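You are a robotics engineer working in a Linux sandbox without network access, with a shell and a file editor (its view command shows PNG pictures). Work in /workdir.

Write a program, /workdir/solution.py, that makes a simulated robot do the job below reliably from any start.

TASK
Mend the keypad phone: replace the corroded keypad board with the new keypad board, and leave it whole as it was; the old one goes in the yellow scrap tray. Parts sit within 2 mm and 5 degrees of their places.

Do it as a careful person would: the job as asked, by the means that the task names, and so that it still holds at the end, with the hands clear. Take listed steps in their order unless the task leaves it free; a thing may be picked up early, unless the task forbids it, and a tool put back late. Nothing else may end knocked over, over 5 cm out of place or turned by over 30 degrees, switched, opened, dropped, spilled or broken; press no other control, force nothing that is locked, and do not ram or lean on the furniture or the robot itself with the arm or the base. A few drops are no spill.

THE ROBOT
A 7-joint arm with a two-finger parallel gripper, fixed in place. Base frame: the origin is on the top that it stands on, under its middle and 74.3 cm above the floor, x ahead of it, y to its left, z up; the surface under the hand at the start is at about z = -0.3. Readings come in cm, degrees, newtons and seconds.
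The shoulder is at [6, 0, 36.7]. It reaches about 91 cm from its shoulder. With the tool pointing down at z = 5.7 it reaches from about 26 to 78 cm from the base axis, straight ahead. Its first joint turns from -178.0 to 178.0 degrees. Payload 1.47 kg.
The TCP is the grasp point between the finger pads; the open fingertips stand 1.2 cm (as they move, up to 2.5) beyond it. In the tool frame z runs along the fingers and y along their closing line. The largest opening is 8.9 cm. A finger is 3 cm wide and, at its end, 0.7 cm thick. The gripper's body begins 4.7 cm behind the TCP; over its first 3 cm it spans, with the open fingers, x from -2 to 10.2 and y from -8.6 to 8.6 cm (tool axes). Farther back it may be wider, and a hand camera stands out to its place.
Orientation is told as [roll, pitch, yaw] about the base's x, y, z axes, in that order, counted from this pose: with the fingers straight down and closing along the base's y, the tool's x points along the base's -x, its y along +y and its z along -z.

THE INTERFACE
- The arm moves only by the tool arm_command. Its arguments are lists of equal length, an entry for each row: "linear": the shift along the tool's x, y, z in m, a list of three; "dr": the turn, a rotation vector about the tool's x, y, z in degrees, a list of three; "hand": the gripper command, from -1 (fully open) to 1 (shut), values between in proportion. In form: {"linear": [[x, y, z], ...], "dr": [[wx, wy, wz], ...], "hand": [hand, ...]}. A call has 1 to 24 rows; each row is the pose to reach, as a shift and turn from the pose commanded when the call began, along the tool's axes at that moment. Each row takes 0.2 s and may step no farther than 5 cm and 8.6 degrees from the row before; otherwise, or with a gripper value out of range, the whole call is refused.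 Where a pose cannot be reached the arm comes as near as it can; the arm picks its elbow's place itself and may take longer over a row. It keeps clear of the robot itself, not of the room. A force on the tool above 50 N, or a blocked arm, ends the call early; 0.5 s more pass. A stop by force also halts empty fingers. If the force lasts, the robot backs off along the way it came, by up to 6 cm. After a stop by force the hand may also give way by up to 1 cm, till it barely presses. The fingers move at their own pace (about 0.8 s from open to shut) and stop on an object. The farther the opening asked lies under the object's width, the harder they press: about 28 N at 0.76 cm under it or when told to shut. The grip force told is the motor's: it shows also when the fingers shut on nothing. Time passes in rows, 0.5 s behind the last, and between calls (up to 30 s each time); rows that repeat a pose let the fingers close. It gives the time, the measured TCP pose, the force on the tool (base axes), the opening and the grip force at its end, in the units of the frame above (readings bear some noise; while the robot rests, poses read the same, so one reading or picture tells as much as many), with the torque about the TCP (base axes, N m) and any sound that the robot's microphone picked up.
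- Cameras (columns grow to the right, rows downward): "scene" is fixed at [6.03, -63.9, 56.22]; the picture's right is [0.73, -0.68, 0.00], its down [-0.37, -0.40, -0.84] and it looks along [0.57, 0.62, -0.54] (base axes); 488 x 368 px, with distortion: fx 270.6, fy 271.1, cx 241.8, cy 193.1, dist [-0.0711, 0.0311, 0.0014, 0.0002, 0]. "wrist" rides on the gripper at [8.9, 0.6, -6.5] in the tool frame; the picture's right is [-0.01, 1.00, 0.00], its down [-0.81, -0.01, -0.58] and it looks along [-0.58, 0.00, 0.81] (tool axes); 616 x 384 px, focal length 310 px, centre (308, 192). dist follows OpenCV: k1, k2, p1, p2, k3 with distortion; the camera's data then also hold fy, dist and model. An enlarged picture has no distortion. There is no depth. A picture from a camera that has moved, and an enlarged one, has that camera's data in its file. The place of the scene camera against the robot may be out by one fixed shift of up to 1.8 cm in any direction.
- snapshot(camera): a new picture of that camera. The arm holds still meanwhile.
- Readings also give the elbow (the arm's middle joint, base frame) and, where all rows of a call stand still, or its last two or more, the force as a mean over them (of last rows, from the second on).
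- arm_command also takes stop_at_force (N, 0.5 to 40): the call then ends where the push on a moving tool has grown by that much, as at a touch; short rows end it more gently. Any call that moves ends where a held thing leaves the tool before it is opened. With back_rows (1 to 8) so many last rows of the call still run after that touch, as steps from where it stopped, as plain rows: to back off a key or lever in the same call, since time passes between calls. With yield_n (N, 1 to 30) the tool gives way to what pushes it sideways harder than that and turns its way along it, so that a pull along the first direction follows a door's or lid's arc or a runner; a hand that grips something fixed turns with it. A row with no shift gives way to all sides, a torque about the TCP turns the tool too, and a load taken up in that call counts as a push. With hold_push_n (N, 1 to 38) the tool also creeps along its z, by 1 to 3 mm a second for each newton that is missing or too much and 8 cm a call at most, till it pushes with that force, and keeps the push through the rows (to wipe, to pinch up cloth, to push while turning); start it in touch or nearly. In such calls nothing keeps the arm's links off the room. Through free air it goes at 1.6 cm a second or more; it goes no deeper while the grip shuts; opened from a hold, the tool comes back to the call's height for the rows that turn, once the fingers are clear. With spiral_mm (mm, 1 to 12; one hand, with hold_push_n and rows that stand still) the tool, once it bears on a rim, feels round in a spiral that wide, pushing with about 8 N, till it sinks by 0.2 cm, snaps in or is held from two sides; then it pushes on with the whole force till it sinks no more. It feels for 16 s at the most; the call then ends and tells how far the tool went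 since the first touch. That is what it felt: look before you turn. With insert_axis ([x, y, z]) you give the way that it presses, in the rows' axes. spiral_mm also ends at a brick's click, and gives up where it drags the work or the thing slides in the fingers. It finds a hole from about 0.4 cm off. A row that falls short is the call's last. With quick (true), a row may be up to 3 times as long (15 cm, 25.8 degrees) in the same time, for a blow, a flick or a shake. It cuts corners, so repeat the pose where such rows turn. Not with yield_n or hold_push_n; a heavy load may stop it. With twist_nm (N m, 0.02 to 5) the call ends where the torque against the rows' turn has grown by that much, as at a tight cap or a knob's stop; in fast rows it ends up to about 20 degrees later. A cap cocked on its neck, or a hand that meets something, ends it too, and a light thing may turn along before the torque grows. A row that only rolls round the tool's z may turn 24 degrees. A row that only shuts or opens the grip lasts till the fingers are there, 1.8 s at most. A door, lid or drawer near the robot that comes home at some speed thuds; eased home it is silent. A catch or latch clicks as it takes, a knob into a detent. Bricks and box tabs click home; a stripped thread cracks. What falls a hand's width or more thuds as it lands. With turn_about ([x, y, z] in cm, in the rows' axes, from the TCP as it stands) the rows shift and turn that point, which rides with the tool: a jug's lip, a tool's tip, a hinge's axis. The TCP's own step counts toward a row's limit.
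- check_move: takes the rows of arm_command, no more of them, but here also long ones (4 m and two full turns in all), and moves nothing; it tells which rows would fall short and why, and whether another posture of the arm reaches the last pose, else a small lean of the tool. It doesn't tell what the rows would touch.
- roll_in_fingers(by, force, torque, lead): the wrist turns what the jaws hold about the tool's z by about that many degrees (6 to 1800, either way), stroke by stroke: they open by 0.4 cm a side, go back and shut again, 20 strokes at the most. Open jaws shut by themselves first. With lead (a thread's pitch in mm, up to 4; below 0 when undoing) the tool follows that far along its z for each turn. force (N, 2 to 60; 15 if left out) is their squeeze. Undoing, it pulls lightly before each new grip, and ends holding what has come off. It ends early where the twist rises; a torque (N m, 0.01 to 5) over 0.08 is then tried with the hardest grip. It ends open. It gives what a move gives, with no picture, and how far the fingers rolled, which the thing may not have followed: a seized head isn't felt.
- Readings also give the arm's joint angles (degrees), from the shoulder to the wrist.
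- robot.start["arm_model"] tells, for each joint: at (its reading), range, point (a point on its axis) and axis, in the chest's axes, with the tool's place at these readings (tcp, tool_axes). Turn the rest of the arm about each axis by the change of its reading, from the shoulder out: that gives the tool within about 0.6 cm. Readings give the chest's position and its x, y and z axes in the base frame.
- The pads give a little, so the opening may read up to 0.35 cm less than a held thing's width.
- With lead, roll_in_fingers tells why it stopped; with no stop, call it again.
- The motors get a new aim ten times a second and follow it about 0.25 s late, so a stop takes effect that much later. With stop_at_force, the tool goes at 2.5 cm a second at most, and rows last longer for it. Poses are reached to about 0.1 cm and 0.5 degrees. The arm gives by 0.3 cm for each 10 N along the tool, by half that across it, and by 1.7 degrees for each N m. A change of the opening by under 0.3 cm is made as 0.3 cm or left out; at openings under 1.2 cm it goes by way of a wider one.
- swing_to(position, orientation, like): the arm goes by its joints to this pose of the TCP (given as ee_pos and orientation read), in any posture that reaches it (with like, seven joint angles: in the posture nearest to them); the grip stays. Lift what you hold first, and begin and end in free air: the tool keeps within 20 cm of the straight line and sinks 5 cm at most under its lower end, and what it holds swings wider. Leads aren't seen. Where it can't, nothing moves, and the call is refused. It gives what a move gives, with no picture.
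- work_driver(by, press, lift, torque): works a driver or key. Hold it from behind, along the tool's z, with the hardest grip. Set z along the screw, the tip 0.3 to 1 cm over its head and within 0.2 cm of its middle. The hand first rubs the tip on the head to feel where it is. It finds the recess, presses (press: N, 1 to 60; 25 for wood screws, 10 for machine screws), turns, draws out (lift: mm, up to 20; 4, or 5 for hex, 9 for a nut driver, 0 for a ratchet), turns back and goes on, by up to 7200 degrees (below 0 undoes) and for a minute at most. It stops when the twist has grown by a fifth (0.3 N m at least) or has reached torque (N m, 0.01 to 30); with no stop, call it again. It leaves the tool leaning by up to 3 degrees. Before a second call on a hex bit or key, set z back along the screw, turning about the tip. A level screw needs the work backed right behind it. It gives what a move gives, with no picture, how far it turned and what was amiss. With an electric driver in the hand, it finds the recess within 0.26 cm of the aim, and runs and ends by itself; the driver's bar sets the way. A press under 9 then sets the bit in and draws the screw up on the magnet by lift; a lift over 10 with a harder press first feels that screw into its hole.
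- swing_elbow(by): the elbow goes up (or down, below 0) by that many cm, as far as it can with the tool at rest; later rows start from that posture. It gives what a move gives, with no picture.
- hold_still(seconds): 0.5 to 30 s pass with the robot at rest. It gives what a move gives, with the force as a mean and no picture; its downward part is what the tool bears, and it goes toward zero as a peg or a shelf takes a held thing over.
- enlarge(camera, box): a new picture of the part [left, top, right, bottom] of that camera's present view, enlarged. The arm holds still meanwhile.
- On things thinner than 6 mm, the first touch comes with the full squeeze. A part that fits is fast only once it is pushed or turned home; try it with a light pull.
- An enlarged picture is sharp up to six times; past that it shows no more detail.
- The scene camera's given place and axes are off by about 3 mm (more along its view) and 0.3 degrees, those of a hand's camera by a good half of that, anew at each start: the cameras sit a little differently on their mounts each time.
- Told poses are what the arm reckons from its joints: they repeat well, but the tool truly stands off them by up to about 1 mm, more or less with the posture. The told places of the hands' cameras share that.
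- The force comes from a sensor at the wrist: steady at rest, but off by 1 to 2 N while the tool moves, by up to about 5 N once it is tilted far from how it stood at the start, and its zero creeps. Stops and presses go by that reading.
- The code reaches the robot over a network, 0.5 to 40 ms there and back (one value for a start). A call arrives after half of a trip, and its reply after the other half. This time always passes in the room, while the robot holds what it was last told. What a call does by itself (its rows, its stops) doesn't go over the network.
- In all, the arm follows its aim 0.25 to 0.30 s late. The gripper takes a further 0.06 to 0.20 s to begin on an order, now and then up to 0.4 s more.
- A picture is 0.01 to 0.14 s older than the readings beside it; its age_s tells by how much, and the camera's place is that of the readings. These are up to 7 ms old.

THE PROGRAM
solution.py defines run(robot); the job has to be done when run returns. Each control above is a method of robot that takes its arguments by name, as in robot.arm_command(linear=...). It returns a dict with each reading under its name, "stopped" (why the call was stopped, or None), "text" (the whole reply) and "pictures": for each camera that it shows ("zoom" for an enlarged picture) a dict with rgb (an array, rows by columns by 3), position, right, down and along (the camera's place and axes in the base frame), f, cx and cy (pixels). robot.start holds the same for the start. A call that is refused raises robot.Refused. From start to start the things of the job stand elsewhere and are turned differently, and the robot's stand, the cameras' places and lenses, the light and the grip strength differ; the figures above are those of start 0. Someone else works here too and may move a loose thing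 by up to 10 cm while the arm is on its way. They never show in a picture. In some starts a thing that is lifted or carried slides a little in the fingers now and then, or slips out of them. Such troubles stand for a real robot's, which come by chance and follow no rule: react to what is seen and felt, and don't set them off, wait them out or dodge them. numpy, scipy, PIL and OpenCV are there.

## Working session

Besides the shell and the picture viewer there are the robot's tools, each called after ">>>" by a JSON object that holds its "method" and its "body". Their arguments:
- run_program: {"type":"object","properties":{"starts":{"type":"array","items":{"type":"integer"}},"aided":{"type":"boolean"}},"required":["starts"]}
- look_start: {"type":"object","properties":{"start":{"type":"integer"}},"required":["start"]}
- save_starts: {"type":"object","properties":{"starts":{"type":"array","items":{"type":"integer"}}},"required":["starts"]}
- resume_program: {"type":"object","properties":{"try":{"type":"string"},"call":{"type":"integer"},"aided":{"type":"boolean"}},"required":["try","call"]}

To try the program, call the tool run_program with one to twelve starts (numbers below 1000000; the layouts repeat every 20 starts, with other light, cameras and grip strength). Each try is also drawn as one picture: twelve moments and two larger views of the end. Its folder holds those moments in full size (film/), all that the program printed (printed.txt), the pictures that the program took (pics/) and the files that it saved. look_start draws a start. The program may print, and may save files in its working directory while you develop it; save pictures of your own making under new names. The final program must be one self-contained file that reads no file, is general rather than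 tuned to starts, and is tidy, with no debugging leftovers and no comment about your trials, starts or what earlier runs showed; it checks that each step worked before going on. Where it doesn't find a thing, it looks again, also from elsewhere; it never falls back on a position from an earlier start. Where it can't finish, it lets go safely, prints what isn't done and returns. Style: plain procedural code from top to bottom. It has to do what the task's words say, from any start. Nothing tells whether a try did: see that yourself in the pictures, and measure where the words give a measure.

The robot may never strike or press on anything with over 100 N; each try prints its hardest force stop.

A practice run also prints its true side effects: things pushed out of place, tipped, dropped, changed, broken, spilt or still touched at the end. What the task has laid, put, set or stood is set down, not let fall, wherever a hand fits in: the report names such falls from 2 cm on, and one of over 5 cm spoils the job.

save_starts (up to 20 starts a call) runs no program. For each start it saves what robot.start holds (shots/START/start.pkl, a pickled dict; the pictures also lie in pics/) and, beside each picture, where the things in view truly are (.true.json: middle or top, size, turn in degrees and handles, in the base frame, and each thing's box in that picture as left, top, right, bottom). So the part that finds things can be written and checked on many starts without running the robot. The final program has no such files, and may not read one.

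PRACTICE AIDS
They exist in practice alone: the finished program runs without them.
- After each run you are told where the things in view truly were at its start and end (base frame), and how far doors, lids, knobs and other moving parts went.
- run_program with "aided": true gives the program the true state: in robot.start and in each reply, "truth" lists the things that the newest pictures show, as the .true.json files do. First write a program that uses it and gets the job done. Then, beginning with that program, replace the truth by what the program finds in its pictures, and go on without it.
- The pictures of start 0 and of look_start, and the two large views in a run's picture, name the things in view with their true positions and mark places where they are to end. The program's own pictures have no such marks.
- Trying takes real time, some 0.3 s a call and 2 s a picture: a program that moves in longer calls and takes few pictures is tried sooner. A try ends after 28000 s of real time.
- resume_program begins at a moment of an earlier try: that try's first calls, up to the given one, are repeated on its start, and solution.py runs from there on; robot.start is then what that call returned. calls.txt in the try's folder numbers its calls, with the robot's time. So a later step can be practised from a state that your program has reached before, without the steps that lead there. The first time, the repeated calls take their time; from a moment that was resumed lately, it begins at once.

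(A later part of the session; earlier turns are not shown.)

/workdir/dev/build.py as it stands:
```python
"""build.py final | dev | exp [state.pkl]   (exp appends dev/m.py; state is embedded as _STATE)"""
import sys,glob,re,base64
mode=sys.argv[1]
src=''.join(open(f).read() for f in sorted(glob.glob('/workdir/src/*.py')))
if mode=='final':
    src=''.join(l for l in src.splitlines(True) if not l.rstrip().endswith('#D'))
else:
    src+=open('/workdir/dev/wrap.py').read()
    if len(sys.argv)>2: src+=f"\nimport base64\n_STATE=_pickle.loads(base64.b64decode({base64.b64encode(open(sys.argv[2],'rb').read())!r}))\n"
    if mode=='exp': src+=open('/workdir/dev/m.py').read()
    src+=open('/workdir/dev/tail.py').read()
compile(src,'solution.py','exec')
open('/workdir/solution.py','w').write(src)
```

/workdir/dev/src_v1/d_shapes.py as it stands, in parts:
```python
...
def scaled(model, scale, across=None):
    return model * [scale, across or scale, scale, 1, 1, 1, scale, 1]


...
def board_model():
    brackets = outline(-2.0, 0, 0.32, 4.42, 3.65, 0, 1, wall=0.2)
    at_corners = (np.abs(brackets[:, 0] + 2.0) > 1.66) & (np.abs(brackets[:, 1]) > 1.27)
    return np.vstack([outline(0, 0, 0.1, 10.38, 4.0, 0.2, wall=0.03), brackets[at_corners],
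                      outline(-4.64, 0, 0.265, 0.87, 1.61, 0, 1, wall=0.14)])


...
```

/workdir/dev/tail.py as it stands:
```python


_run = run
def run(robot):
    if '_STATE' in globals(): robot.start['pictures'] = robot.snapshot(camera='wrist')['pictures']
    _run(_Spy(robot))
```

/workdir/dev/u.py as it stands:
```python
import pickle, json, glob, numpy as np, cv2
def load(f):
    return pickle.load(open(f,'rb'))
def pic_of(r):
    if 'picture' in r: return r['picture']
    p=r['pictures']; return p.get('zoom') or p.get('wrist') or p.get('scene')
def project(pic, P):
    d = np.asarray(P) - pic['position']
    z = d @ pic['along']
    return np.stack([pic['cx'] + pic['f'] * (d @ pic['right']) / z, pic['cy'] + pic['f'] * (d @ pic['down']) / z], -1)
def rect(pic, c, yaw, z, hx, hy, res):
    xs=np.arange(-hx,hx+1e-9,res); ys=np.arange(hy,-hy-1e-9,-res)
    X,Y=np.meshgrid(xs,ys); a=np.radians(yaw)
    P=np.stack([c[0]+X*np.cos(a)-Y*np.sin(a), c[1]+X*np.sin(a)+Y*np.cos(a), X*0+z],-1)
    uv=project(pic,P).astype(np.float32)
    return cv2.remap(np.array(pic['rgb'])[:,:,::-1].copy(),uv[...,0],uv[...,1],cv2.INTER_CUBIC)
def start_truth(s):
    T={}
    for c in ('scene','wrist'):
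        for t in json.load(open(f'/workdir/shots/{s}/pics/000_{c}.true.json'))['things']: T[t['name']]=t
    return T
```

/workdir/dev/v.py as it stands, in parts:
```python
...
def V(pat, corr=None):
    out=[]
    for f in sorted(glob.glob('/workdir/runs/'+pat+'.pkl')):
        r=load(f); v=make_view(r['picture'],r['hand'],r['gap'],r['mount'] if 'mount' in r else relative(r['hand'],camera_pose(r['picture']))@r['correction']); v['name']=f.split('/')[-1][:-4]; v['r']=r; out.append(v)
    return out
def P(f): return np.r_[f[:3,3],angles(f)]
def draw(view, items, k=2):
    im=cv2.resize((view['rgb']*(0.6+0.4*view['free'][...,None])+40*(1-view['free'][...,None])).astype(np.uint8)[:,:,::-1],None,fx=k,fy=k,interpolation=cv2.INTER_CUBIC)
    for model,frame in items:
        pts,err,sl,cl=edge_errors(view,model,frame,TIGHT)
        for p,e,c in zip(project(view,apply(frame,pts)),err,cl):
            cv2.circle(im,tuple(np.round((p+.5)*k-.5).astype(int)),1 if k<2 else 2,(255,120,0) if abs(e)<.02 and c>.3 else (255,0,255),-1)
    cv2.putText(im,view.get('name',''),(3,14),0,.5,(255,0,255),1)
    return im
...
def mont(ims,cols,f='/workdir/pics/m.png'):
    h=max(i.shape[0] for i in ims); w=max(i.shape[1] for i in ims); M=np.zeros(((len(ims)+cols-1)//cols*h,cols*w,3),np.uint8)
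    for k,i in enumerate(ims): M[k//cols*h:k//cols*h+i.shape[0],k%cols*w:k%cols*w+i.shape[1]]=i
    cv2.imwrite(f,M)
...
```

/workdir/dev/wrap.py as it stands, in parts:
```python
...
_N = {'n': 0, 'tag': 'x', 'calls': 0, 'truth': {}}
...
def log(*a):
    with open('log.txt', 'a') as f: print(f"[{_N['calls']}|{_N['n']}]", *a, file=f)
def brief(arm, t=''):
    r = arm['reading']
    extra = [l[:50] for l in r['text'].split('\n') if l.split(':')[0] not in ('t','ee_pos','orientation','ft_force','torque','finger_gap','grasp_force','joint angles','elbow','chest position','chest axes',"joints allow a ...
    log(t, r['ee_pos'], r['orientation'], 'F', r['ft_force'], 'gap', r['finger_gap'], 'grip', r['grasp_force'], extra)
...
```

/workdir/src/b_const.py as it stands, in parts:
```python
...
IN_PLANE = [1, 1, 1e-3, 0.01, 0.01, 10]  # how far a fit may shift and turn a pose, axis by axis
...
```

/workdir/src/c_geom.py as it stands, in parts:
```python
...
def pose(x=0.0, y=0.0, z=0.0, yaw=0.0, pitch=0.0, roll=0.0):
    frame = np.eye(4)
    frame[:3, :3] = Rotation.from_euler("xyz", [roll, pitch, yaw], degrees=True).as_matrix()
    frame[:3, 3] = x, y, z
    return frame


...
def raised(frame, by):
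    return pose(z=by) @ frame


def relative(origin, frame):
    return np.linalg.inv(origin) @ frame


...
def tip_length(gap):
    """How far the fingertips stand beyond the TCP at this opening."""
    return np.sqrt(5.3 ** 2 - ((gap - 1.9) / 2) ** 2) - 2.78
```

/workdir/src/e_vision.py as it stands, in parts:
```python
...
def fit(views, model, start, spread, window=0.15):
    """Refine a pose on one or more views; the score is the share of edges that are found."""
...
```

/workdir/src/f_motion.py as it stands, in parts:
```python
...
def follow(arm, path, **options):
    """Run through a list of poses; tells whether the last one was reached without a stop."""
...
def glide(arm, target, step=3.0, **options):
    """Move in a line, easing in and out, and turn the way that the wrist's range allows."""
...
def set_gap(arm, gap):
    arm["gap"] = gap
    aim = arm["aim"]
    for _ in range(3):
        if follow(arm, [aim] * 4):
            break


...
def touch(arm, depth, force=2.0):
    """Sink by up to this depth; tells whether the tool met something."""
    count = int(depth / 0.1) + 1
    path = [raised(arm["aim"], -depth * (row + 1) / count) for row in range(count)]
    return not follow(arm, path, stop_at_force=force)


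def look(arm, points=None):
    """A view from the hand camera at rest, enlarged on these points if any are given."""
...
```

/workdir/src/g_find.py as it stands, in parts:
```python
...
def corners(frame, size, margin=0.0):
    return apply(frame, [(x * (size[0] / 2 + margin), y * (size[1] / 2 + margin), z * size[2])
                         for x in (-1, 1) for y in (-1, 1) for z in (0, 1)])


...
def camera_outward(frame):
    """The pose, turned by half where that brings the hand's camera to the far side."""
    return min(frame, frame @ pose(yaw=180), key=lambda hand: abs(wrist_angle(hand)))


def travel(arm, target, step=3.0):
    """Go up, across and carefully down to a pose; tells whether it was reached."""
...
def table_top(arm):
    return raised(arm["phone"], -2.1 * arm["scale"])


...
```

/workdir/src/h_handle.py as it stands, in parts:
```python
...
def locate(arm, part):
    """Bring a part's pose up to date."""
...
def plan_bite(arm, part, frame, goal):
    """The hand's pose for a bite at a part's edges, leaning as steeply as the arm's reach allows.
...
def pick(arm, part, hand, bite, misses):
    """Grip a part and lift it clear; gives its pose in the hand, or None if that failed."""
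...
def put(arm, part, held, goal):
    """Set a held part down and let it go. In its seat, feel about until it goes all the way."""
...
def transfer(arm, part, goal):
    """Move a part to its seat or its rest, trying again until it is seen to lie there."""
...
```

View /workdir/pics/m.png

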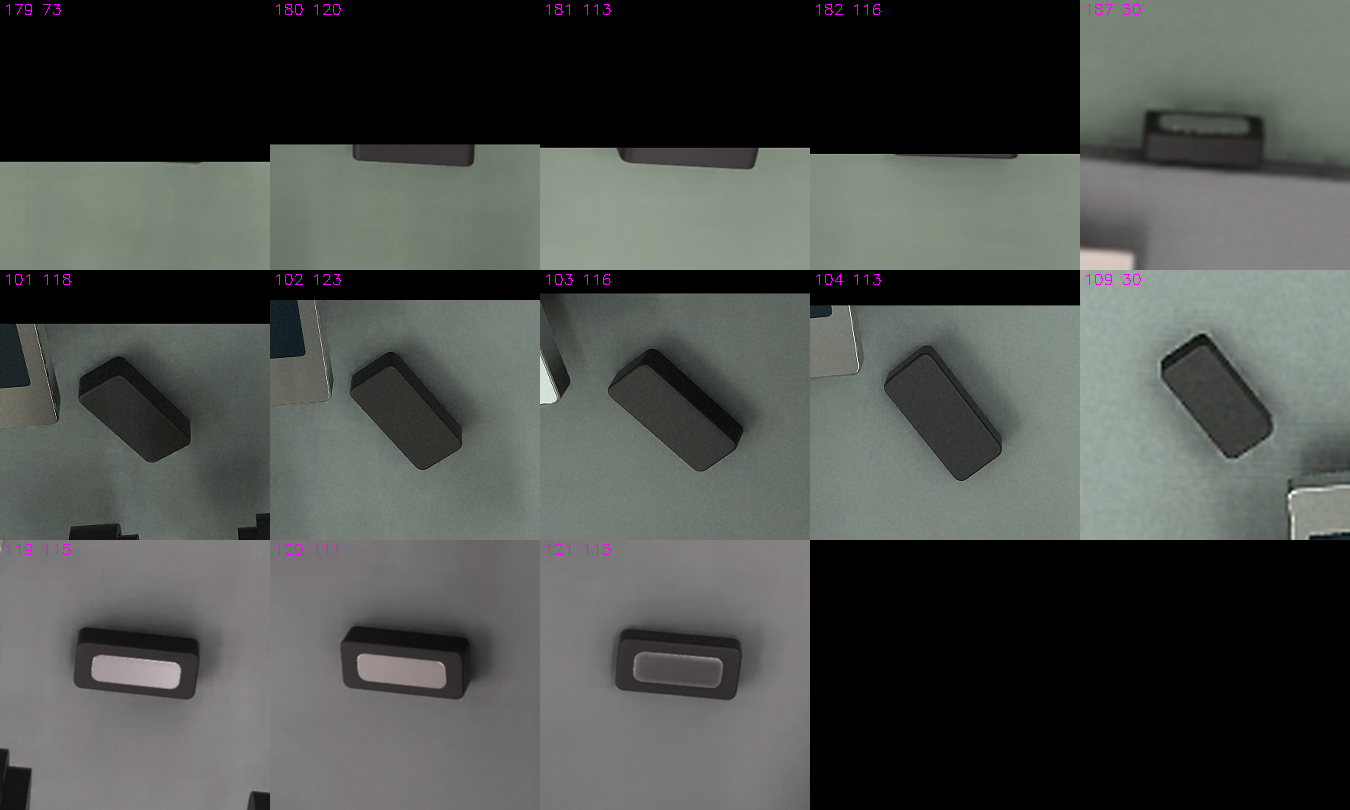

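```bash
cd /workdir; bash dev/L 042_start1 'TRUE (new|white)' | tail -16 | cut -c1-100; bash dev/L 042_start6 'TRUE (new|white)' | tail -12 | cut -c1-100; bash dev/L 042_start1 | sed -n '/^\[6[1-5][0-9]/p' | grep -v TRUE | cut -c1-130; cd dev; cat > t14.py <<'E'
from v import *
import pickle
S=pickle.load(open(sorted(glob.glob('/workdir/runs/042_start1/state_keymat_seat*'))[0],'rb'))
m=scaled(board_model(),S['scale']); f0=S['_poses']['new board']['at']
ims=[]
for ids in ((108,109,110),(130,131,132)):
    vs=[V(f'042_start1/{i}_*')[0] for i in ids]
    f,q=fit(vs,m,f0,IN_PLANE,.06); print(P(relative(f0,f)),q)
    ims+=[cv2.resize(draw(v,[(m,f)],2),None,fx=.5,fy=.5,interpolation=cv2.INTER_AREA)[:,100:520] for v in vs]
mont(ims,3)
E
python t14.py
```

```text
[404|85] TRUE new keypad board [42.1, 1.3, 1.2] [10.8, 4.1, .5] -133.0 0 [1.0, 1.5]
[424|89] TRUE new keypad board [42.1, 1.3, 1.2] [10.8, 4.1, .5] -133.0 0 [1.0, 1.5]
[441|94] TRUE new keypad board [42.1, 1.3, 1.2] [10.8, 4.1, .5] -133.0 0 [1.0, 1.5]
[459|95] TRUE new keypad board [42.1, 1.3, 2.3] [10.8, 4.1, .5] -133.0 0 [2.1, 2.6]
[480|99] TRUE new keypad board [52.4, 20.1, 2.5] [10.8, 4.1, .5] -128.0 0 [2.2, 2.7]
[535|110] TRUE new keypad board [52.5, 20.2, 2.5] [10.8, 4.1, .5] -128.0 0 [2.2, 2.7]
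[595|121] TRUE new keypad board [52.5, 20.2, 2.5] [10.8, 4.1, .5] -128.0 0 [2.2, 2.7]
[604|124] TRUE white dome sheet [62.1, 31.4, 1.0] [4.8, 3.9, .1] -128.0 0 [1.0, 1.1]
[619|125] TRUE white dome sheet [62.1, 31.4, 2.2] [4.8, 3.9, .1] -128.0 0 [2.0, 2.4]
[650|129] TRUE white dome sheet [50.7, 18.0, 2.4] [4.8, 3.9, .1] -128.0 0 [2.3, 2.5]
[659|132] TRUE new keypad board [52.5, 20.2, 2.5] [10.8, 4.1, .5] -128.0 0 [2.2, 2.7]
[684|133] TRUE new keypad board [52.5, 20.1, 3.5] [10.8, 4.1, .5] -128.0 0 [3.3, 3.8]
[771|142] TRUE new keypad board [52.5, 20.3, 2.6] [10.8, 4.1, .5] -128.0 2 [2.2, 3.1]
[800|143] TRUE new keypad board [52.5, 20.3, 3.7] [10.8, 4.1, .5] -128.0 2 [3.3, 4.2]
[817|147] TRUE new keypad board [52.4, 20.1, 2.5] [10.8, 4.1, .5] -128.0 0 [2.2, 2.7]
[877|158] TRUE new keypad board [52.4, 20.1, 2.5] [10.8, 4.1, .5] -128.0 0 [2.2, 2.7]
[670|134] TRUE white dome sheet [38.6, 6.7, 2.3] [4.4, 3.7, .1] -139.0 5 [2.0, 2.5]
[709|139] TRUE white dome sheet [38.7, 6.7, 3.6] [4.4, 3.7, .1] -139.0 5 [3.2, 3.9]
[740|143] TRUE white dome sheet [41.5, 9.1, 2.4] [4.4, 3.7, .1] -140.0 0 [2.3, 2.5]
[753|144] TRUE white dome sheet [41.5, 9.0, 3.6] [4.4, 3.7, .1] -140.0 0 [3.4, 3.8]
[782|148] TRUE new keypad board [40.6, 8.3, 2.1] [10.0, 3.9, .5] -140.0 0 [1.9, 2.4]
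[791|151] TRUE white dome sheet [38.6, 6.7, 2.3] [4.4, 3.7, .1] -140.0 5 [2.0, 2.5]
[825|156] TRUE white dome sheet [38.5, 6.7, 2.1] [4.4, 3.7, .1] -140.0 0 [2.0, 2.1]
[838|159] TRUE white dome sheet [38.5, 6.6, 2.1] [4.4, 3.7, .1] -141.0 0 [2.0, 2.1]
[847|162] TRUE new keypad board [40.6, 8.3, 2.1] [10.0, 3.9, .5] -140.0 0 [1.9, 2.4]
[905|173] TRUE new keypad board [40.6, 8.3, 2.1] [10.0, 3.9, .5] -140.0 0 [1.9, 2.4]
[919|174] TRUE new keypad board [40.6, 8.3, 3.2] [10.0, 3.9, .5] -140.0 0 [3.0, 3.4]
[941|178] TRUE new keypad board [40.6, 8.3, 2.1] [10.0, 3.9, .5] -140.0 0 [1.9, 2.4]
[615|124] miss [-.01 -.001 .017 -.03 -. .1] [22.7, 58.7, 8.8, 78.5, -11.0, 43.5, -16.2]
[616|124] grip .098 .017 [62.11, 31.45, 3.25] [.1, .0, -128.4] F [-.2, .3, .3] gap 3.84 grip .0 []
[619|125] measure dome sheet 1 [.034 -.003 . .019] .74 free [.171 -. -.137 .007 -1.101 -.018] .8 bow .36
[619|125] below .13
[619|125] up [62.11, 31.44, 4.29] [.1, .0, -128.4] F [-.1, .0, -.1] gap 3.84 grip .5 []
[624|126] measure dome sheet 1 [-.008 -.005 . .14] .71 free [.127 -.003 -.133 .091 -1.092 -.09] .75 bow .36
[624|126] below .18
[637|126] hover [.023 .023 .745 -.117 -. .3] [12.3, 32.7, 8.6, 124.6, -12.4, 23.3, -20.8]
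[638|126] down [50.73, 18.02, 4.82] [.3, .0, -128.3] F [-.2, .3, .2] gap 3.84 grip .2 []
[639|126] at [-.041 -.04 .145 -.117 -. .3]
[650|129] measure dome sheet 3 [-.013 -.021 -.084 -.153] .85 free [-.013 -.021 -.084 -.143 .051 .011] .85 bow .0
[650|129] LOCATE dome sheet [-.013 -.021 -.084 -.153 . .] .85
[650|129] TRANSFER dome sheet seat 1 [-.013 -.021 -.042 -.153 . .] True
[659|132] measure new board 3 [-.125 -.027 -.046 -.071] .47 free [.002 -.013 -.121 .144 1.012 -.376] .6 bow .0
[659|132] LOCATE new board [.002 -.013 -.121 .144 1.012 -.376] .6
[659|132] TRANSFER new board seat 0 [-.035 .029 -.059 .162 1.012 -.376] False
[-0.05   0.001 -0.     0.017  0.     0.   ] 0.6281200495399052
[-0.052 -0.004  0.    -0.067 -0.     0.   ] 0.5501654997533213
```

View /workdir/pics/m.png

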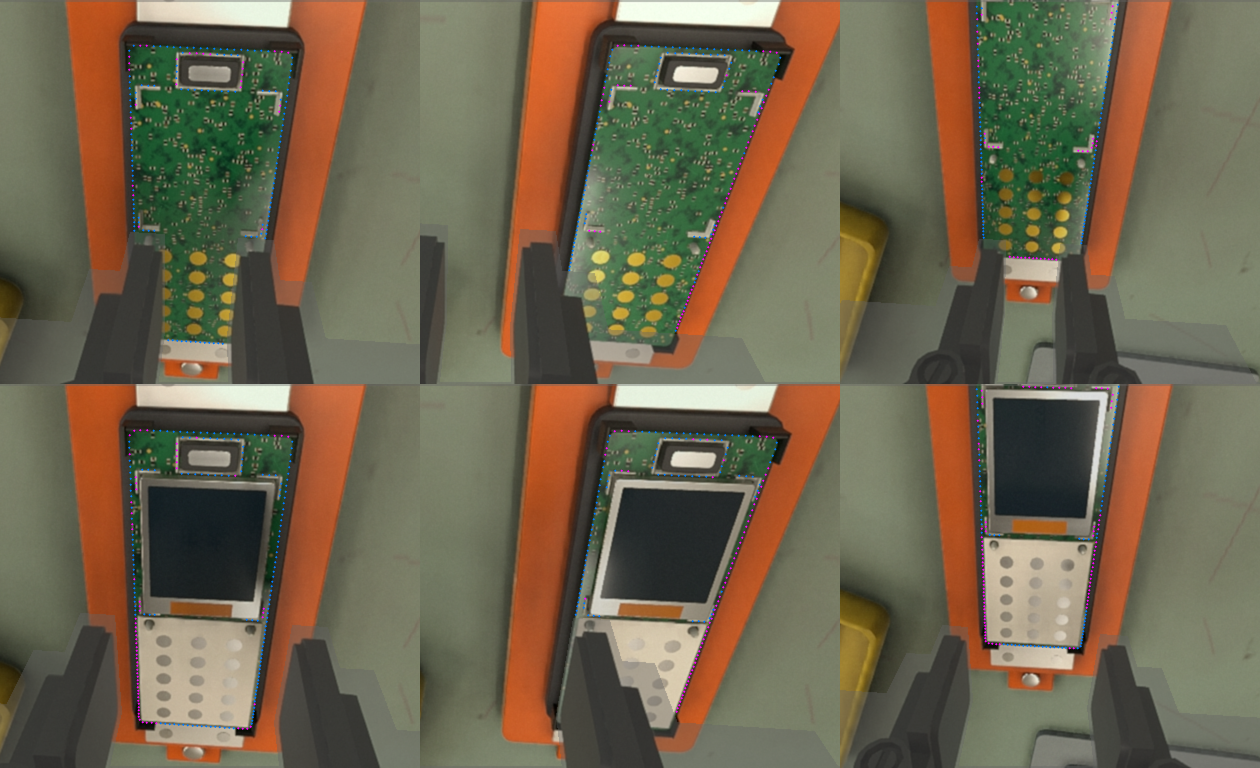

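```bash
cd /workdir; ls runs/042_start8/*.st | xargs -n1 basename | tr '\n' ' '; cat > dev/m.py <<'E'

def scrap_board(arm):
    b = arm['parts']['old board']; spot = table_top(arm) @ pose(-1, -10)
    b['rest'] = spot; b['slack'] = 1
    b['grips'] = [(0, -.26, 0), (0, -.18, 0), None]
    transfer(arm, b, 'rest'); b['spot'] = spot; b['rest'] = raised(spot, 50)
    def T(t):
        look(arm, corners(b['at'], b['size'], 3)); x = _N['truth']['corroded keypad board']; log('EXP', t, x['centre'], x['yaw'], x['tilt'], x['foot_top_z'])
    for lean, x in ((12, 0), (24, 0), (36, 0), (12, 3), (24, 3), (36, -3)):
        b['lean'] = lean
        hand = plan_bite(arm, b, b['at'] @ pose(x), spot)
        held = pick(arm, b, hand, True, 0); T(f'bite {lean} {x} {held is not None}')
        if held is not None:
            glide(arm, raised(arm['aim'], 1.5) @ pose(y=2), 1.5); arm['robot'].hold_still(seconds=10); T('  later')
            put(arm, b, held, 'spot')
        locate(arm, b)
    for gap, F, d in ((.3, 2, -2.5), (2, 4, 2.5), (2, 2, -2.5)):
        T('before')
        set_gap(arm, gap); hand = camera_outward(b['at'] @ pose(-1, 0, .12)) @ pose(z=tip_length(gap))
        travel(arm, raised(hand, 1)); touch(arm, 2, 1.5); brief(arm, 'EXP touch')
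        a = arm['aim']; ok = follow(arm, [a @ pose(y=d * k / 16) for k in range(17)], hold_push_n=F); brief(arm, f'EXP drag {ok}')
        glide(arm, raised(arm['aim'], 2), .5); T(f'after {gap} {F} {d}')
        t = _N['truth']['corroded keypad board']; b['at'] = pose(*t['centre'][:2], b['at'][2, 3], t['yaw'])
    raise RuntimeError('over')
E
python dev/build.py exp runs/042_start8/state_old_board_rest*.st
```

```text
state_display_rest_275.st state_display_seat_544.st state_display_seat_730.st state_dome_sheet_rest_153.st state_dome_sheet_seat_591.st state_earpiece_rest_329.st state_earpiece_seat_494.st state_earpiece_seat_721.st state_front_shell_rest_56.st state_front_shell_seat_748.st state_keymat_rest_99.st state_keymat_seat_654.st state_keymat_seat_739.st state_new_board_seat_433.st state_new_board_seat_535.st state_new_board_seat_582.st state_new_board_seat_645.st state_new_board_seat_712.st state_old_board_rest_382.st state_press_795.st 
```

```bash
cd /workdir; ls; ls src dev | head -80; cat dev/m.py; cat dev/build.py
```

```text
dev
pics
runs
shots
solution.py
src
start0
dev:
L
S
bites.py
build.py
c7.npy
exp.sh
film.py
lib0.py
m.py
m_orbit.py
m_steep.py
m_twostage.py
models.py
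mont.py
pm.py
slides.py
src_v1
sub.py
t1.py
t10.py
t11.py
t12.py
t13.py
t14.py
t2.py
t3.py
t4.py
t5.py
t6.py
t7.py
t8.py
t9.py
t_bow.py
t_cam.py
t_leaf.py
t_reach.py
tail.py
u.py
v.py
wrap.py

src:
a_head.py
b_const.py
c_geom.py
d_shapes.py
d_table.py
e_vision.py
f_motion.py
g_find.py
h_handle.py
i_run.py

def scrap_board(arm):
    b = arm['parts']['old board']; spot = table_top(arm) @ pose(-1, -10)
    b['rest'] = spot; b['slack'] = 1
    b['grips'] = [(0, -.26, 0), (0, -.18, 0), None]
    transfer(arm, b, 'rest'); b['spot'] = spot; b['rest'] = raised(spot, 50)
    def T(t):
        look(arm, corners(b['at'], b['size'], 3)); x = _N['truth']['corroded keypad board']; log('EXP', t, x['centre'], x['yaw'], x['tilt'], x['foot_top_z'])
    for lean, x in ((12, 0), (24, 0), (36, 0), (12, 3), (24, 3), (36, -3)):
        b['lean'] = lean
        hand = plan_bite(arm, b, b['at'] @ pose(x), spot)
        held = pick(arm, b, hand, True, 0); T(f'bite {lean} {x} {held is not None}')
        if held is not None:
            glide(arm, raised(arm['aim'], 1.5) @ pose(y=2), 1.5); arm['robot'].hold_still(seconds=10); T('  later')
            put(arm, b, held, 'spot')
        locate(arm, b)
    for gap, F, d in ((.3, 2, -2.5), (2, 4, 2.5), (2, 2, -2.5)):
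        T('before')
        set_gap(arm, gap); hand = camera_outward(b['at'] @ pose(-1, 0, .12)) @ pose(z=tip_length(gap))
        travel(arm, raised(hand, 1)); touch(arm, 2, 1.5); brief(arm, 'EXP touch')
        a = arm['aim']; ok = follow(arm, [a @ pose(y=d * k / 16) for k in range(17)], hold_push_n=F); brief(arm, f'EXP drag {ok}')
        glide(arm, raised(arm['aim'], 2), .5); T(f'after {gap} {F} {d}')
        t = _N['truth']['corroded keypad board']; b['at'] = pose(*t['centre'][:2], b['at'][2, 3], t['yaw'])
    raise RuntimeError('over')
"""build.py final | dev | exp [state.pkl]   (exp appends dev/m.py; state is embedded as _STATE)"""
import sys,glob,re,base64
mode=sys.argv[1]
src=''.join(open(f).read() for f in sorted(glob.glob('/workdir/src/*.py')))
if mode=='final':
    src=''.join(l for l in src.splitlines(True) if not l.rstrip().endswith('#D'))
else:
    src+=open('/workdir/dev/wrap.py').read()
    if len(sys.argv)>2: src+=f"\nimport base64\n_STATE=_pickle.loads(base64.b64decode({base64.b64encode(open(sys.argv[2],'rb').read())!r}))\n"
    if mode=='exp': src+=open('/workdir/dev/m.py').read()
    src+=open('/workdir/dev/tail.py').read()
compile(src,'solution.py','exec')
open('/workdir/solution.py','w').write(src)
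```

>>> {"method": "resume_program", "body": {"try": "042_start8", "call": 382, "aided": true}}

```text
start 8: the program ran to its end; ended at 1001 s after 336 calls; force stops 1, the hardest at 50 N; side effects: none; picture: runs/043_start8/film.png
truly, at the start (base frame, cm): new keypad board middle [64.9, 32.1, 1.1], turned 8.0 degrees; rubber keymat middle [47.8, 26.5, 2.5], turned 3.0 degrees; red front shell middle [45.0, 26.4, 2.2], turned 3.0 degrees; yellow scrap tray top [63.7, 10.3, 0.0], turned 19.0 degrees; copper heat plate middle [11.5, 31.7, 0.9], turned 3.0 degrees; camera bezel middle [11.5, 25.4, 0.9], turned 3.0 degrees; link ribbon middle [5.9, 37.1, 1.0], turned 3.0 degrees; spare parts mat middle [25.9, 26.5, 0.2], turned 3.0 degrees; selfie camera middle [11.5, 19.9, 1.0], turned 3.0 degrees; small parts mat middle [6.5, 25.6, 0.2], turned 3.0 degrees; keypad phone leaflet middle [43.6, 53.1, 12.4], turned 2.0 degrees; bare phone chassis middle [-14.0, 23.6, 1.2], turned 3.0 degrees; smartphone leaflet middle [-15.3, 50.9, 12.4], turned 3.0 degrees
truly, at the end (base frame, cm): new keypad board middle [64.9, 32.1, 1.1], turned 8.0 degrees; small display middle [23.9, 18.3, 0.9], turned 3.0 degrees; white dome sheet middle [29.8, 26.2, 0.8], turned 3.0 degrees; rubber keymat middle [22.5, 25.9, 1.0], turned 3.0 degrees; red front shell middle [25.8, 34.1, 1.2], turned 3.0 degrees; corroded keypad board middle [44.9, 18.7, -0.1], turned 3.0 degrees; yellow scrap tray top [63.7, 10.3, 0.0], turned 19.0 degrees; spare parts mat middle [25.9, 26.5, 0.2], turned 3.0 degrees; yellow scrap tray middle [63.7, 10.3, 0.7], turned 19.0 degrees; circuit board mat middle [64.5, 35.3, 0.3], turned 8.0 degrees; keypad phone leaflet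 middle [43.6, 53.1, 12.4], turned 2.0 degrees; copper heat plate middle [11.5, 31.7, 0.9], turned 3.0 degrees; small parts mat middle [6.5, 25.6, 0.2], turned 3.0 degrees
Stopped: over. Not done: scrap the old board, rebuild it on the new board, close the shell.
```

```bash
cd /workdir; bash dev/L 043_start8 'EXP|top|FAILED' | cut -c1-260
```

```text
[421|7] down [44.52, 16.39, 2.05] [-.1, .1, 2.7] F [.0, -.1, .7] gap 4.08 grip 17.7 ['stopped in row 6: the force on the tool changed by']
[443|11] top .066
[458|11] STOPPED [45.45, 16.46, 2.34] [-.1, 12.0, -177.3] F [-.3, -.2, .8] gap 3.96 grip 4.1 ['stopped in row 4: the held thing left the tool; th']
[459|11] STOPPED [45.45, 16.45, 2.34] [-.1, 12.0, -177.3] F [-.4, -.3, 1.0] gap 3.96 grip 2.8 ['stopped in row 4: the held thing left the tool; th']
[460|11] STOPPED [45.44, 16.47, 2.38] [-.1, 12.0, -177.3] F [-.1, -.7, .6] gap 3.92 grip 2.6 ['stopped in row 4: the held thing left the tool; th']
[460|11] grip .162 .052 [45.44, 16.47, 2.38] [-.1, 12.0, -177.3] F [-.1, -.7, .6] gap 3.92 grip 2.6 ['stopped in row 4: the held thing left the tool; th']
[460|11] PICK FAILED old board bite 
[465|12] EXP bite 12 0 False [44.5, 16.4, -.1] 3.0 0 [-.4, .1]
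[485|16] top .044
[496|16] STOPPED [44.88, 16.5, 2.48] [-.1, 23.9, -177.4] F [-.2, -.1, 1.1] gap 3.96 grip 2.0 ['stopped in row 4: the held thing left the tool; th']
[497|16] PICK FAILED old board bite 
[501|17] EXP bite 24 0 False [44.5, 16.5, -.1] 3.0 0 [-.4, .1]
[526|21] top .034
[542|21] STOPPED [45.69, 16.55, 2.29] [.0, 9.0, -177.3] F [-1.1, -.1, 1.7] gap 3.92 grip 2.6 ['stopped in row 4: the held thing left the tool; th']
[543|21] STOPPED [45.68, 16.55, 2.29] [.0, 8.9, -177.3] F [-.5, .0, .1] gap 3.92 grip 1.8 ['stopped in row 4: the held thing left the tool; th']
[544|21] PICK FAILED old board bite 
[548|22] EXP bite 36 0 False [44.6, 16.4, -.1] 3.0 0 [-.4, .1]
[572|26] top .042
[593|26] PICK FAILED old board bite 
[597|27] EXP bite 12 3 False [44.6, 16.4, -.1] 3.0 0 [-.4, .1]
[618|31] top .043
[625|31] STOPPED [48.0, 16.58, 2.52] [.3, 24.0, -177.2] F [-1.5, .1, 2.1] gap 3.88 grip .9 ['stopped in row 3: the held thing left the tool; th']
[626|31] PICK FAILED old board bite 
[630|32] EXP bite 24 3 False [44.7, 16.4, -.1] 3.0 0 [-.4, .1]
[655|36] top .041
[670|36] PICK FAILED old board bite 
[674|37] EXP bite 36 -3 False [44.8, 16.0, -.1] 3.0 0 [-.4, .1]
[687|41] EXP before [44.8, 16.0, -.1] 3.0 0 [-.4, .1]
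[692|41] EXP touch [43.8, 15.95, 2.22] [-.2, .0, -177.0] F [-.1, -.2, -.6] gap .24 grip .0 ['stopped in row 12: the force on the tool changed b']
[693|41] EXP drag True [43.63, 18.47, 2.18] [.1, .0, -177.1] F [-.4, -.3, 2.0] gap .0 grip .0 []
[696|42] EXP after .3 2 -2.5 [44.8, 18.2, -.1] 3.0 0 [-.4, .1]
[698|43] EXP before [44.8, 18.2, -.1] 3.0 0 [-.4, .1]
[701|43] EXP touch [43.79, 18.2, 2.45] [.1, .0, -177.1] F [.0, .0, -.3] gap 2.0 grip .0 ['stopped in row 10: the force on the tool changed b']
[702|43] EXP drag True [43.98, 15.79, 2.27] [.0, .2, -176.9] F [-.6, 1.2, 4.4] gap 2.04 grip .2 []
[705|44] EXP after 2 4 2.5 [45.0, 16.5, -.1] 3.0 0 [-.4, .1]
[707|45] EXP before [45.0, 16.5, -.1] 3.0 0 [-.4, .1]
[710|45] EXP touch [44.0, 16.37, 2.47] [.1, .0, -177.1] F [-.4, -.1, -.5] gap 2.0 grip .1 ['stopped in row 7: the force on the tool changed by']
[711|45] STOPPED [43.87, 18.87, 2.41] [.1, .0, -177.0] F [-.4, .1, -.6] gap 2.0 grip .0 ['stopped in row 17: the force on the tool passed it']
[711|45] EXP drag False [43.87, 18.87, 2.41] [.1, .0, -177.0] F [-.4, .1, -.6] gap 2.0 grip .0 ['stopped in row 17: the force on the tool passed it']
[714|46] EXP after 2 2 -2.5 [44.9, 18.7, -.1] 3.0 0 [-.4, .1]
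```

```bash
cd /workdir; cat src/a_head.py src/b_const.py src/c_geom.py src/d_shapes.py src/d_table.py
```

```text
"""Mend the keypad phone: take it apart, swap its keypad board and rebuild it.

Lengths are in cm and angles in degrees. A pose is a 4 x 4 matrix in the base frame. A thing's
own frame lies under its middle, with x towards the keypad end of the phone and z up.
"""
import cv2
import numpy as np
from scipy.spatial.transform import Rotation

FULL_GAP = 8.9
FINGER_WIDTH = 3.0
SHOULDER_X = 6.0
TOOL_AXES = np.diag([-1.0, 1.0, -1.0])   # the tool's axes in the upright frame used for the hand
FAINT_EDGE = 2.0                         # grey levels a pixel
TIGHT = 0.04                             # how near a fitted edge lies to the pictured one
IN_PLANE = [1, 1, 1e-3, 0.01, 0.01, 10]  # how far a fit may shift and turn a pose, axis by axis
PARALLEL = [1, 1, 0.5, 0.01, 0.01, 10]
FREE = [1, 1, 0.5, 8, 8, 10]
BITE_DEPTH = 0.1                         # how far the fingertips go below a thin part's top
CRUISE = 4.6                             # height of the TCP over the phone's seam when carrying
LOOKOUT_Z = 35.0
LOOKOUTS = [(20, 36, 35), (15, 26, 35), (20, 50, 35), (0, 32, 0), (50, 38, 35), (-20, 40, 35),
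            (-20, 54, 35), (50, 52, 35), (45, 32, 0), (-45, 32, 0), (80, 36, 35)]
TRIES = 30
FEELS = [(0, 0), (0, 0), (0.05, 0), (-0.05, 0), (0, 0.05), (0, -0.05)]


# ---------------------------------------------------------------- geometry

def pose(x=0.0, y=0.0, z=0.0, yaw=0.0, pitch=0.0, roll=0.0):
    frame = np.eye(4)
    frame[:3, :3] = Rotation.from_euler("xyz", [roll, pitch, yaw], degrees=True).as_matrix()
    frame[:3, 3] = x, y, z
    return frame


def angles(frame):
    """Yaw, pitch and roll of a pose."""
    return Rotation.from_matrix(frame[:3, :3]).as_euler("xyz", degrees=True)[::-1]


def tilt(frame):
    return np.degrees(np.arccos(np.clip(frame[2, 2], -1, 1)))


def level(frame, z=None):
    """The pose without its tilt, at another height if one is given."""
    return pose(frame[0, 3], frame[1, 3], frame[2, 3] if z is None else z, angles(frame)[0])


def raised(frame, by):
    return pose(z=by) @ frame


def relative(origin, frame):
    return np.linalg.inv(origin) @ frame


def distance(frame, other):
    return np.linalg.norm((frame - other)[:3, 3])


def apply(frame, points):
    return np.asarray(points) @ frame[:3, :3].T + frame[:3, 3]


def nudge(step):
    """The pose for a shift and a rotation vector in radians."""
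    frame = pose(*step[:3])
    frame[:3, :3] = Rotation.from_rotvec(step[3:6]).as_matrix()
    return frame


def offset(origin, frame):
    """The step for which origin @ nudge(step) is frame."""
    between = relative(origin, frame)
    return np.r_[between[:3, 3], Rotation.from_matrix(between[:3, :3]).as_rotvec()]


def wrap(angle):
    return (angle + 180.0) % 360.0 - 180.0


def tip_length(gap):
    """How far the fingertips stand beyond the TCP at this opening."""
    return np.sqrt(5.3 ** 2 - ((gap - 1.9) / 2) ** 2) - 2.78


# ---------------------------------------------------------------- edge models

def outline(x, y, z, length, width, corner=0.0, sign=0, wall=0.0, limit=99.0, pitch=0.16):
    """Points round a level, rounded rectangle: x, y, z, outward normal, sign, wall, limit.

    sign is 1 where the inside is brighter, -1 where it is darker and 0 where that varies. Where
    a side faces the camera, its foot, a wall's height lower, is the edge that shows. An edge is
    hidden if its side faces the camera by a slope over limit (away from it, for a limit below 0).
    """
    rows = []
    half = np.array([length, width]) / 2
    for quarter, normal in enumerate(np.array([(1, 0), (0, 1), (-1, 0), (0, -1)])):
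        along = normal[::-1] * [-1, 1]
        straight = abs(along @ half) - max(corner, 0.05)
        count = int(round(2 * straight / pitch))
        for index in range(count):
            shift = straight * ((2 * index + 1) / count - 1)
            rows.append(np.r_[normal * half + along * shift, normal])
        count = int(round(np.pi / 2 * corner / pitch))
        for index in range(count):
            angle = np.pi / 2 * (quarter + (index + 0.5) / count)
            out = np.array([np.cos(angle), np.sin(angle)])
            rows.append(np.r_[(normal + along) * (half - corner) + corner * out, out])
    return np.array([(x + px, y + py, z, nx, ny, sign, wall, limit) for px, py, nx, ny in rows])


def disc(x, y, z, radius, sign):
    return outline(x, y, z, 2 * radius, 2 * radius, radius, sign)


def scaled(model, scale, across=None):
    return model * [scale, across or scale, scale, 1, 1, 1, scale, 1]


def bowed(model, rise):
    """The model arched across its width, as a soft part is in the jaws."""
    arch = rise * np.cos(np.pi / 2 * model[:, 1] / model[:, 1].max())
    return model + np.outer(arch, [0, 0, 1, 0, 0, 0, 0, 0])


def key_grid(x):
    return [(x + 0.8 * row, 1.1 * column) for row in range(-2, 3) for column in (-1, 0, 1)]


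def shell_model():
    return np.vstack([outline(0, 0, 0.93, 11.2, 4.7, 0.53), outline(-2.2, 0, 0.95, 3.38, 2.98),
                      outline(-4.65, 0, 0.95, 0.16, 1.19), outline(2.94, 0, 0.95, 4.07, 3.36)])


def keymat_model():
    base = outline(0, 0, 0.14, 4.6, 3.8, 0.06, wall=0.09)
    return np.vstack([outline(x, y, 0.45, 0.748, 1.04, 0.06, 1, limit=0.12)
                      for x, y in key_grid(0.2)] + [base[base[:, 0] < 2.0]])


def dome_model():
    return np.vstack([disc(x, y, 0.11, 0.25, 0) for x, y in key_grid(0.2)]
                     + [outline(0, 0, 0.08, 4.6, 3.81, 0, 1, wall=0.04)])


def display_model():
    return np.vstack([outline(-0.2, 0, 0.35, 3.4, 3.0, 0, -1), outline(1.86, 0, 0.35, 0.49, 1.8),
                      outline(0, 0, 0.33, 4.21, 3.4, 0.1, limit=0.01)])


def earpiece_model():
    return np.vstack([outline(0, 0, 0.35, 0.365, 1.0, 0.07, 1, pitch=0.08),
                      outline(0, 0, 0.32, 0.7, 1.41, 0.13, -1, wall=0.28, pitch=0.08)])


def board_model():
    brackets = outline(-2.0, 0, 0.32, 4.42, 3.65, 0, 1, wall=0.2)
    at_corners = (np.abs(brackets[:, 0] + 2.0) > 1.66) & (np.abs(brackets[:, 1]) > 1.27)
    return np.vstack([outline(0, 0, 0.1, 10.38, 4.0, 0.2, wall=0.03), brackets[at_corners],
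                      outline(-4.64, 0, 0.265, 0.87, 1.61, 0, 1, wall=0.14)])


def contacts_model():
    return np.vstack([disc(x, y, 0.12, 0.265, 1) for x, y in key_grid(2.95)])


def mat_model():
    pads = [outline(x, -0.33, 0, 3.32, 2.78, 0.5, 1) for x in (-3.75, 3.75)]
    bars = [outline(x, 7.7, 0, 0.77, 5.42, 0.1, 1) for x in (-3.75, 3.75)]
    return np.vstack(pads + bars + [outline(-2.76, -7.95, 0, 3.14, 2.39, 0.5, 1),
                                    outline(3.95, -7.95, 0, 0.45, 1.1, 0, 1)])


def tray_model():
    return np.vstack([outline(0, 0, 2.15, 13.9, 8.46, 0.8, wall=1.9),
                      outline(0, 0, 2.2, 13.4, 7.9, 0.6, pitch=0.4)])

# Each part at its nominal size.
#   seat: its x and z in the phone; depth: how far it sinks past the tops of its guides
#   proud: how far it may stand above its seat
#   spare: its rest on the spare mat; slack: how far off its rest it may lie
#   width, room, squeeze: between the gripped faces; how much wider and narrower the jaws go
#   grips: x, height and pitch of the fingertips, in its seat, on a rest and on a flat top;
#          None where it lies too flat for that and is bitten at its edges, with the given lean
#   soft: it bends, so it takes only the lightest grip
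#   sink: how far the hand may go on past the part's place to feel it land
#   seen: the share of its edges that shows that it is there
RIGID = dict(squeeze=0.25, soft=False, sink=0.4, proud=0.15, slack=1.2, seen=0.5)
SOFT = dict(squeeze=0.085, soft=True, proud=0.15, slack=1.2, seen=0.5)
BOARD = dict(RIGID, size=(10.4, 4.0, 0.3), seat=(0, 0.3), depth=0.45, width=4.0, room=0.7,
             grips=[(0, -0.18, 0), (0, -0.18, 0), None], lean=36, seen=0.4)
PARTS = {
    "front shell": dict(
        RIGID, model=shell_model(), size=(11.2, 4.7, 0.95), seat=(0, 0), depth=1.0, proud=0.5,
        spare=(0, 7.7, 0), width=4.7, room=1.1, squeeze=0.9, grips=[(0, 0.16, 0)] * 3),
    "keymat": dict(
        SOFT, model=keymat_model(), size=(4.6, 3.8, 0.5), seat=(2.75, 0.52), depth=0.3,
        spare=(-3.75, -0.33, 0), width=3.27, room=0.8, grips=[(0.2, 0.2, 0)] * 3, sink=0.05),
    "dome sheet": dict(
        SOFT, model=dome_model(), size=(4.6, 3.8, 0.12), seat=(2.75, 0.42), depth=0.6,
        spare=(3.75, -0.33, 0), width=3.8, room=0.6, grips=[None, (0, -0.18, 0), None], lean=60,
        sink=-0.14),
    "display": dict(
        RIGID, model=display_model(), size=(4.2, 3.4, 0.35), seat=(-2.0, 0.42), depth=0.22,
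        spare=(-2.76, -7.95, 0), width=3.4, room=0.8, grips=[(0, 0.07, 0)] * 3),
    "earpiece": dict(
        RIGID, model=earpiece_model(), size=(0.7, 1.4, 0.35), seat=(-4.64, 0.42), depth=0.2,
        spare=(1.0, -5.0, -0.75), width=1.4, room=0.6,
        grips=[(-0.25, 0.165, -11)] + [(-0.25, 0.115, -11)] * 2),
    "old board": dict(BOARD, model=board_model(), slack=2.8),
    "new board": dict(BOARD, model=board_model()),
}
ON_BOARD = ["earpiece", "display", "dome sheet", "keymat"]
```

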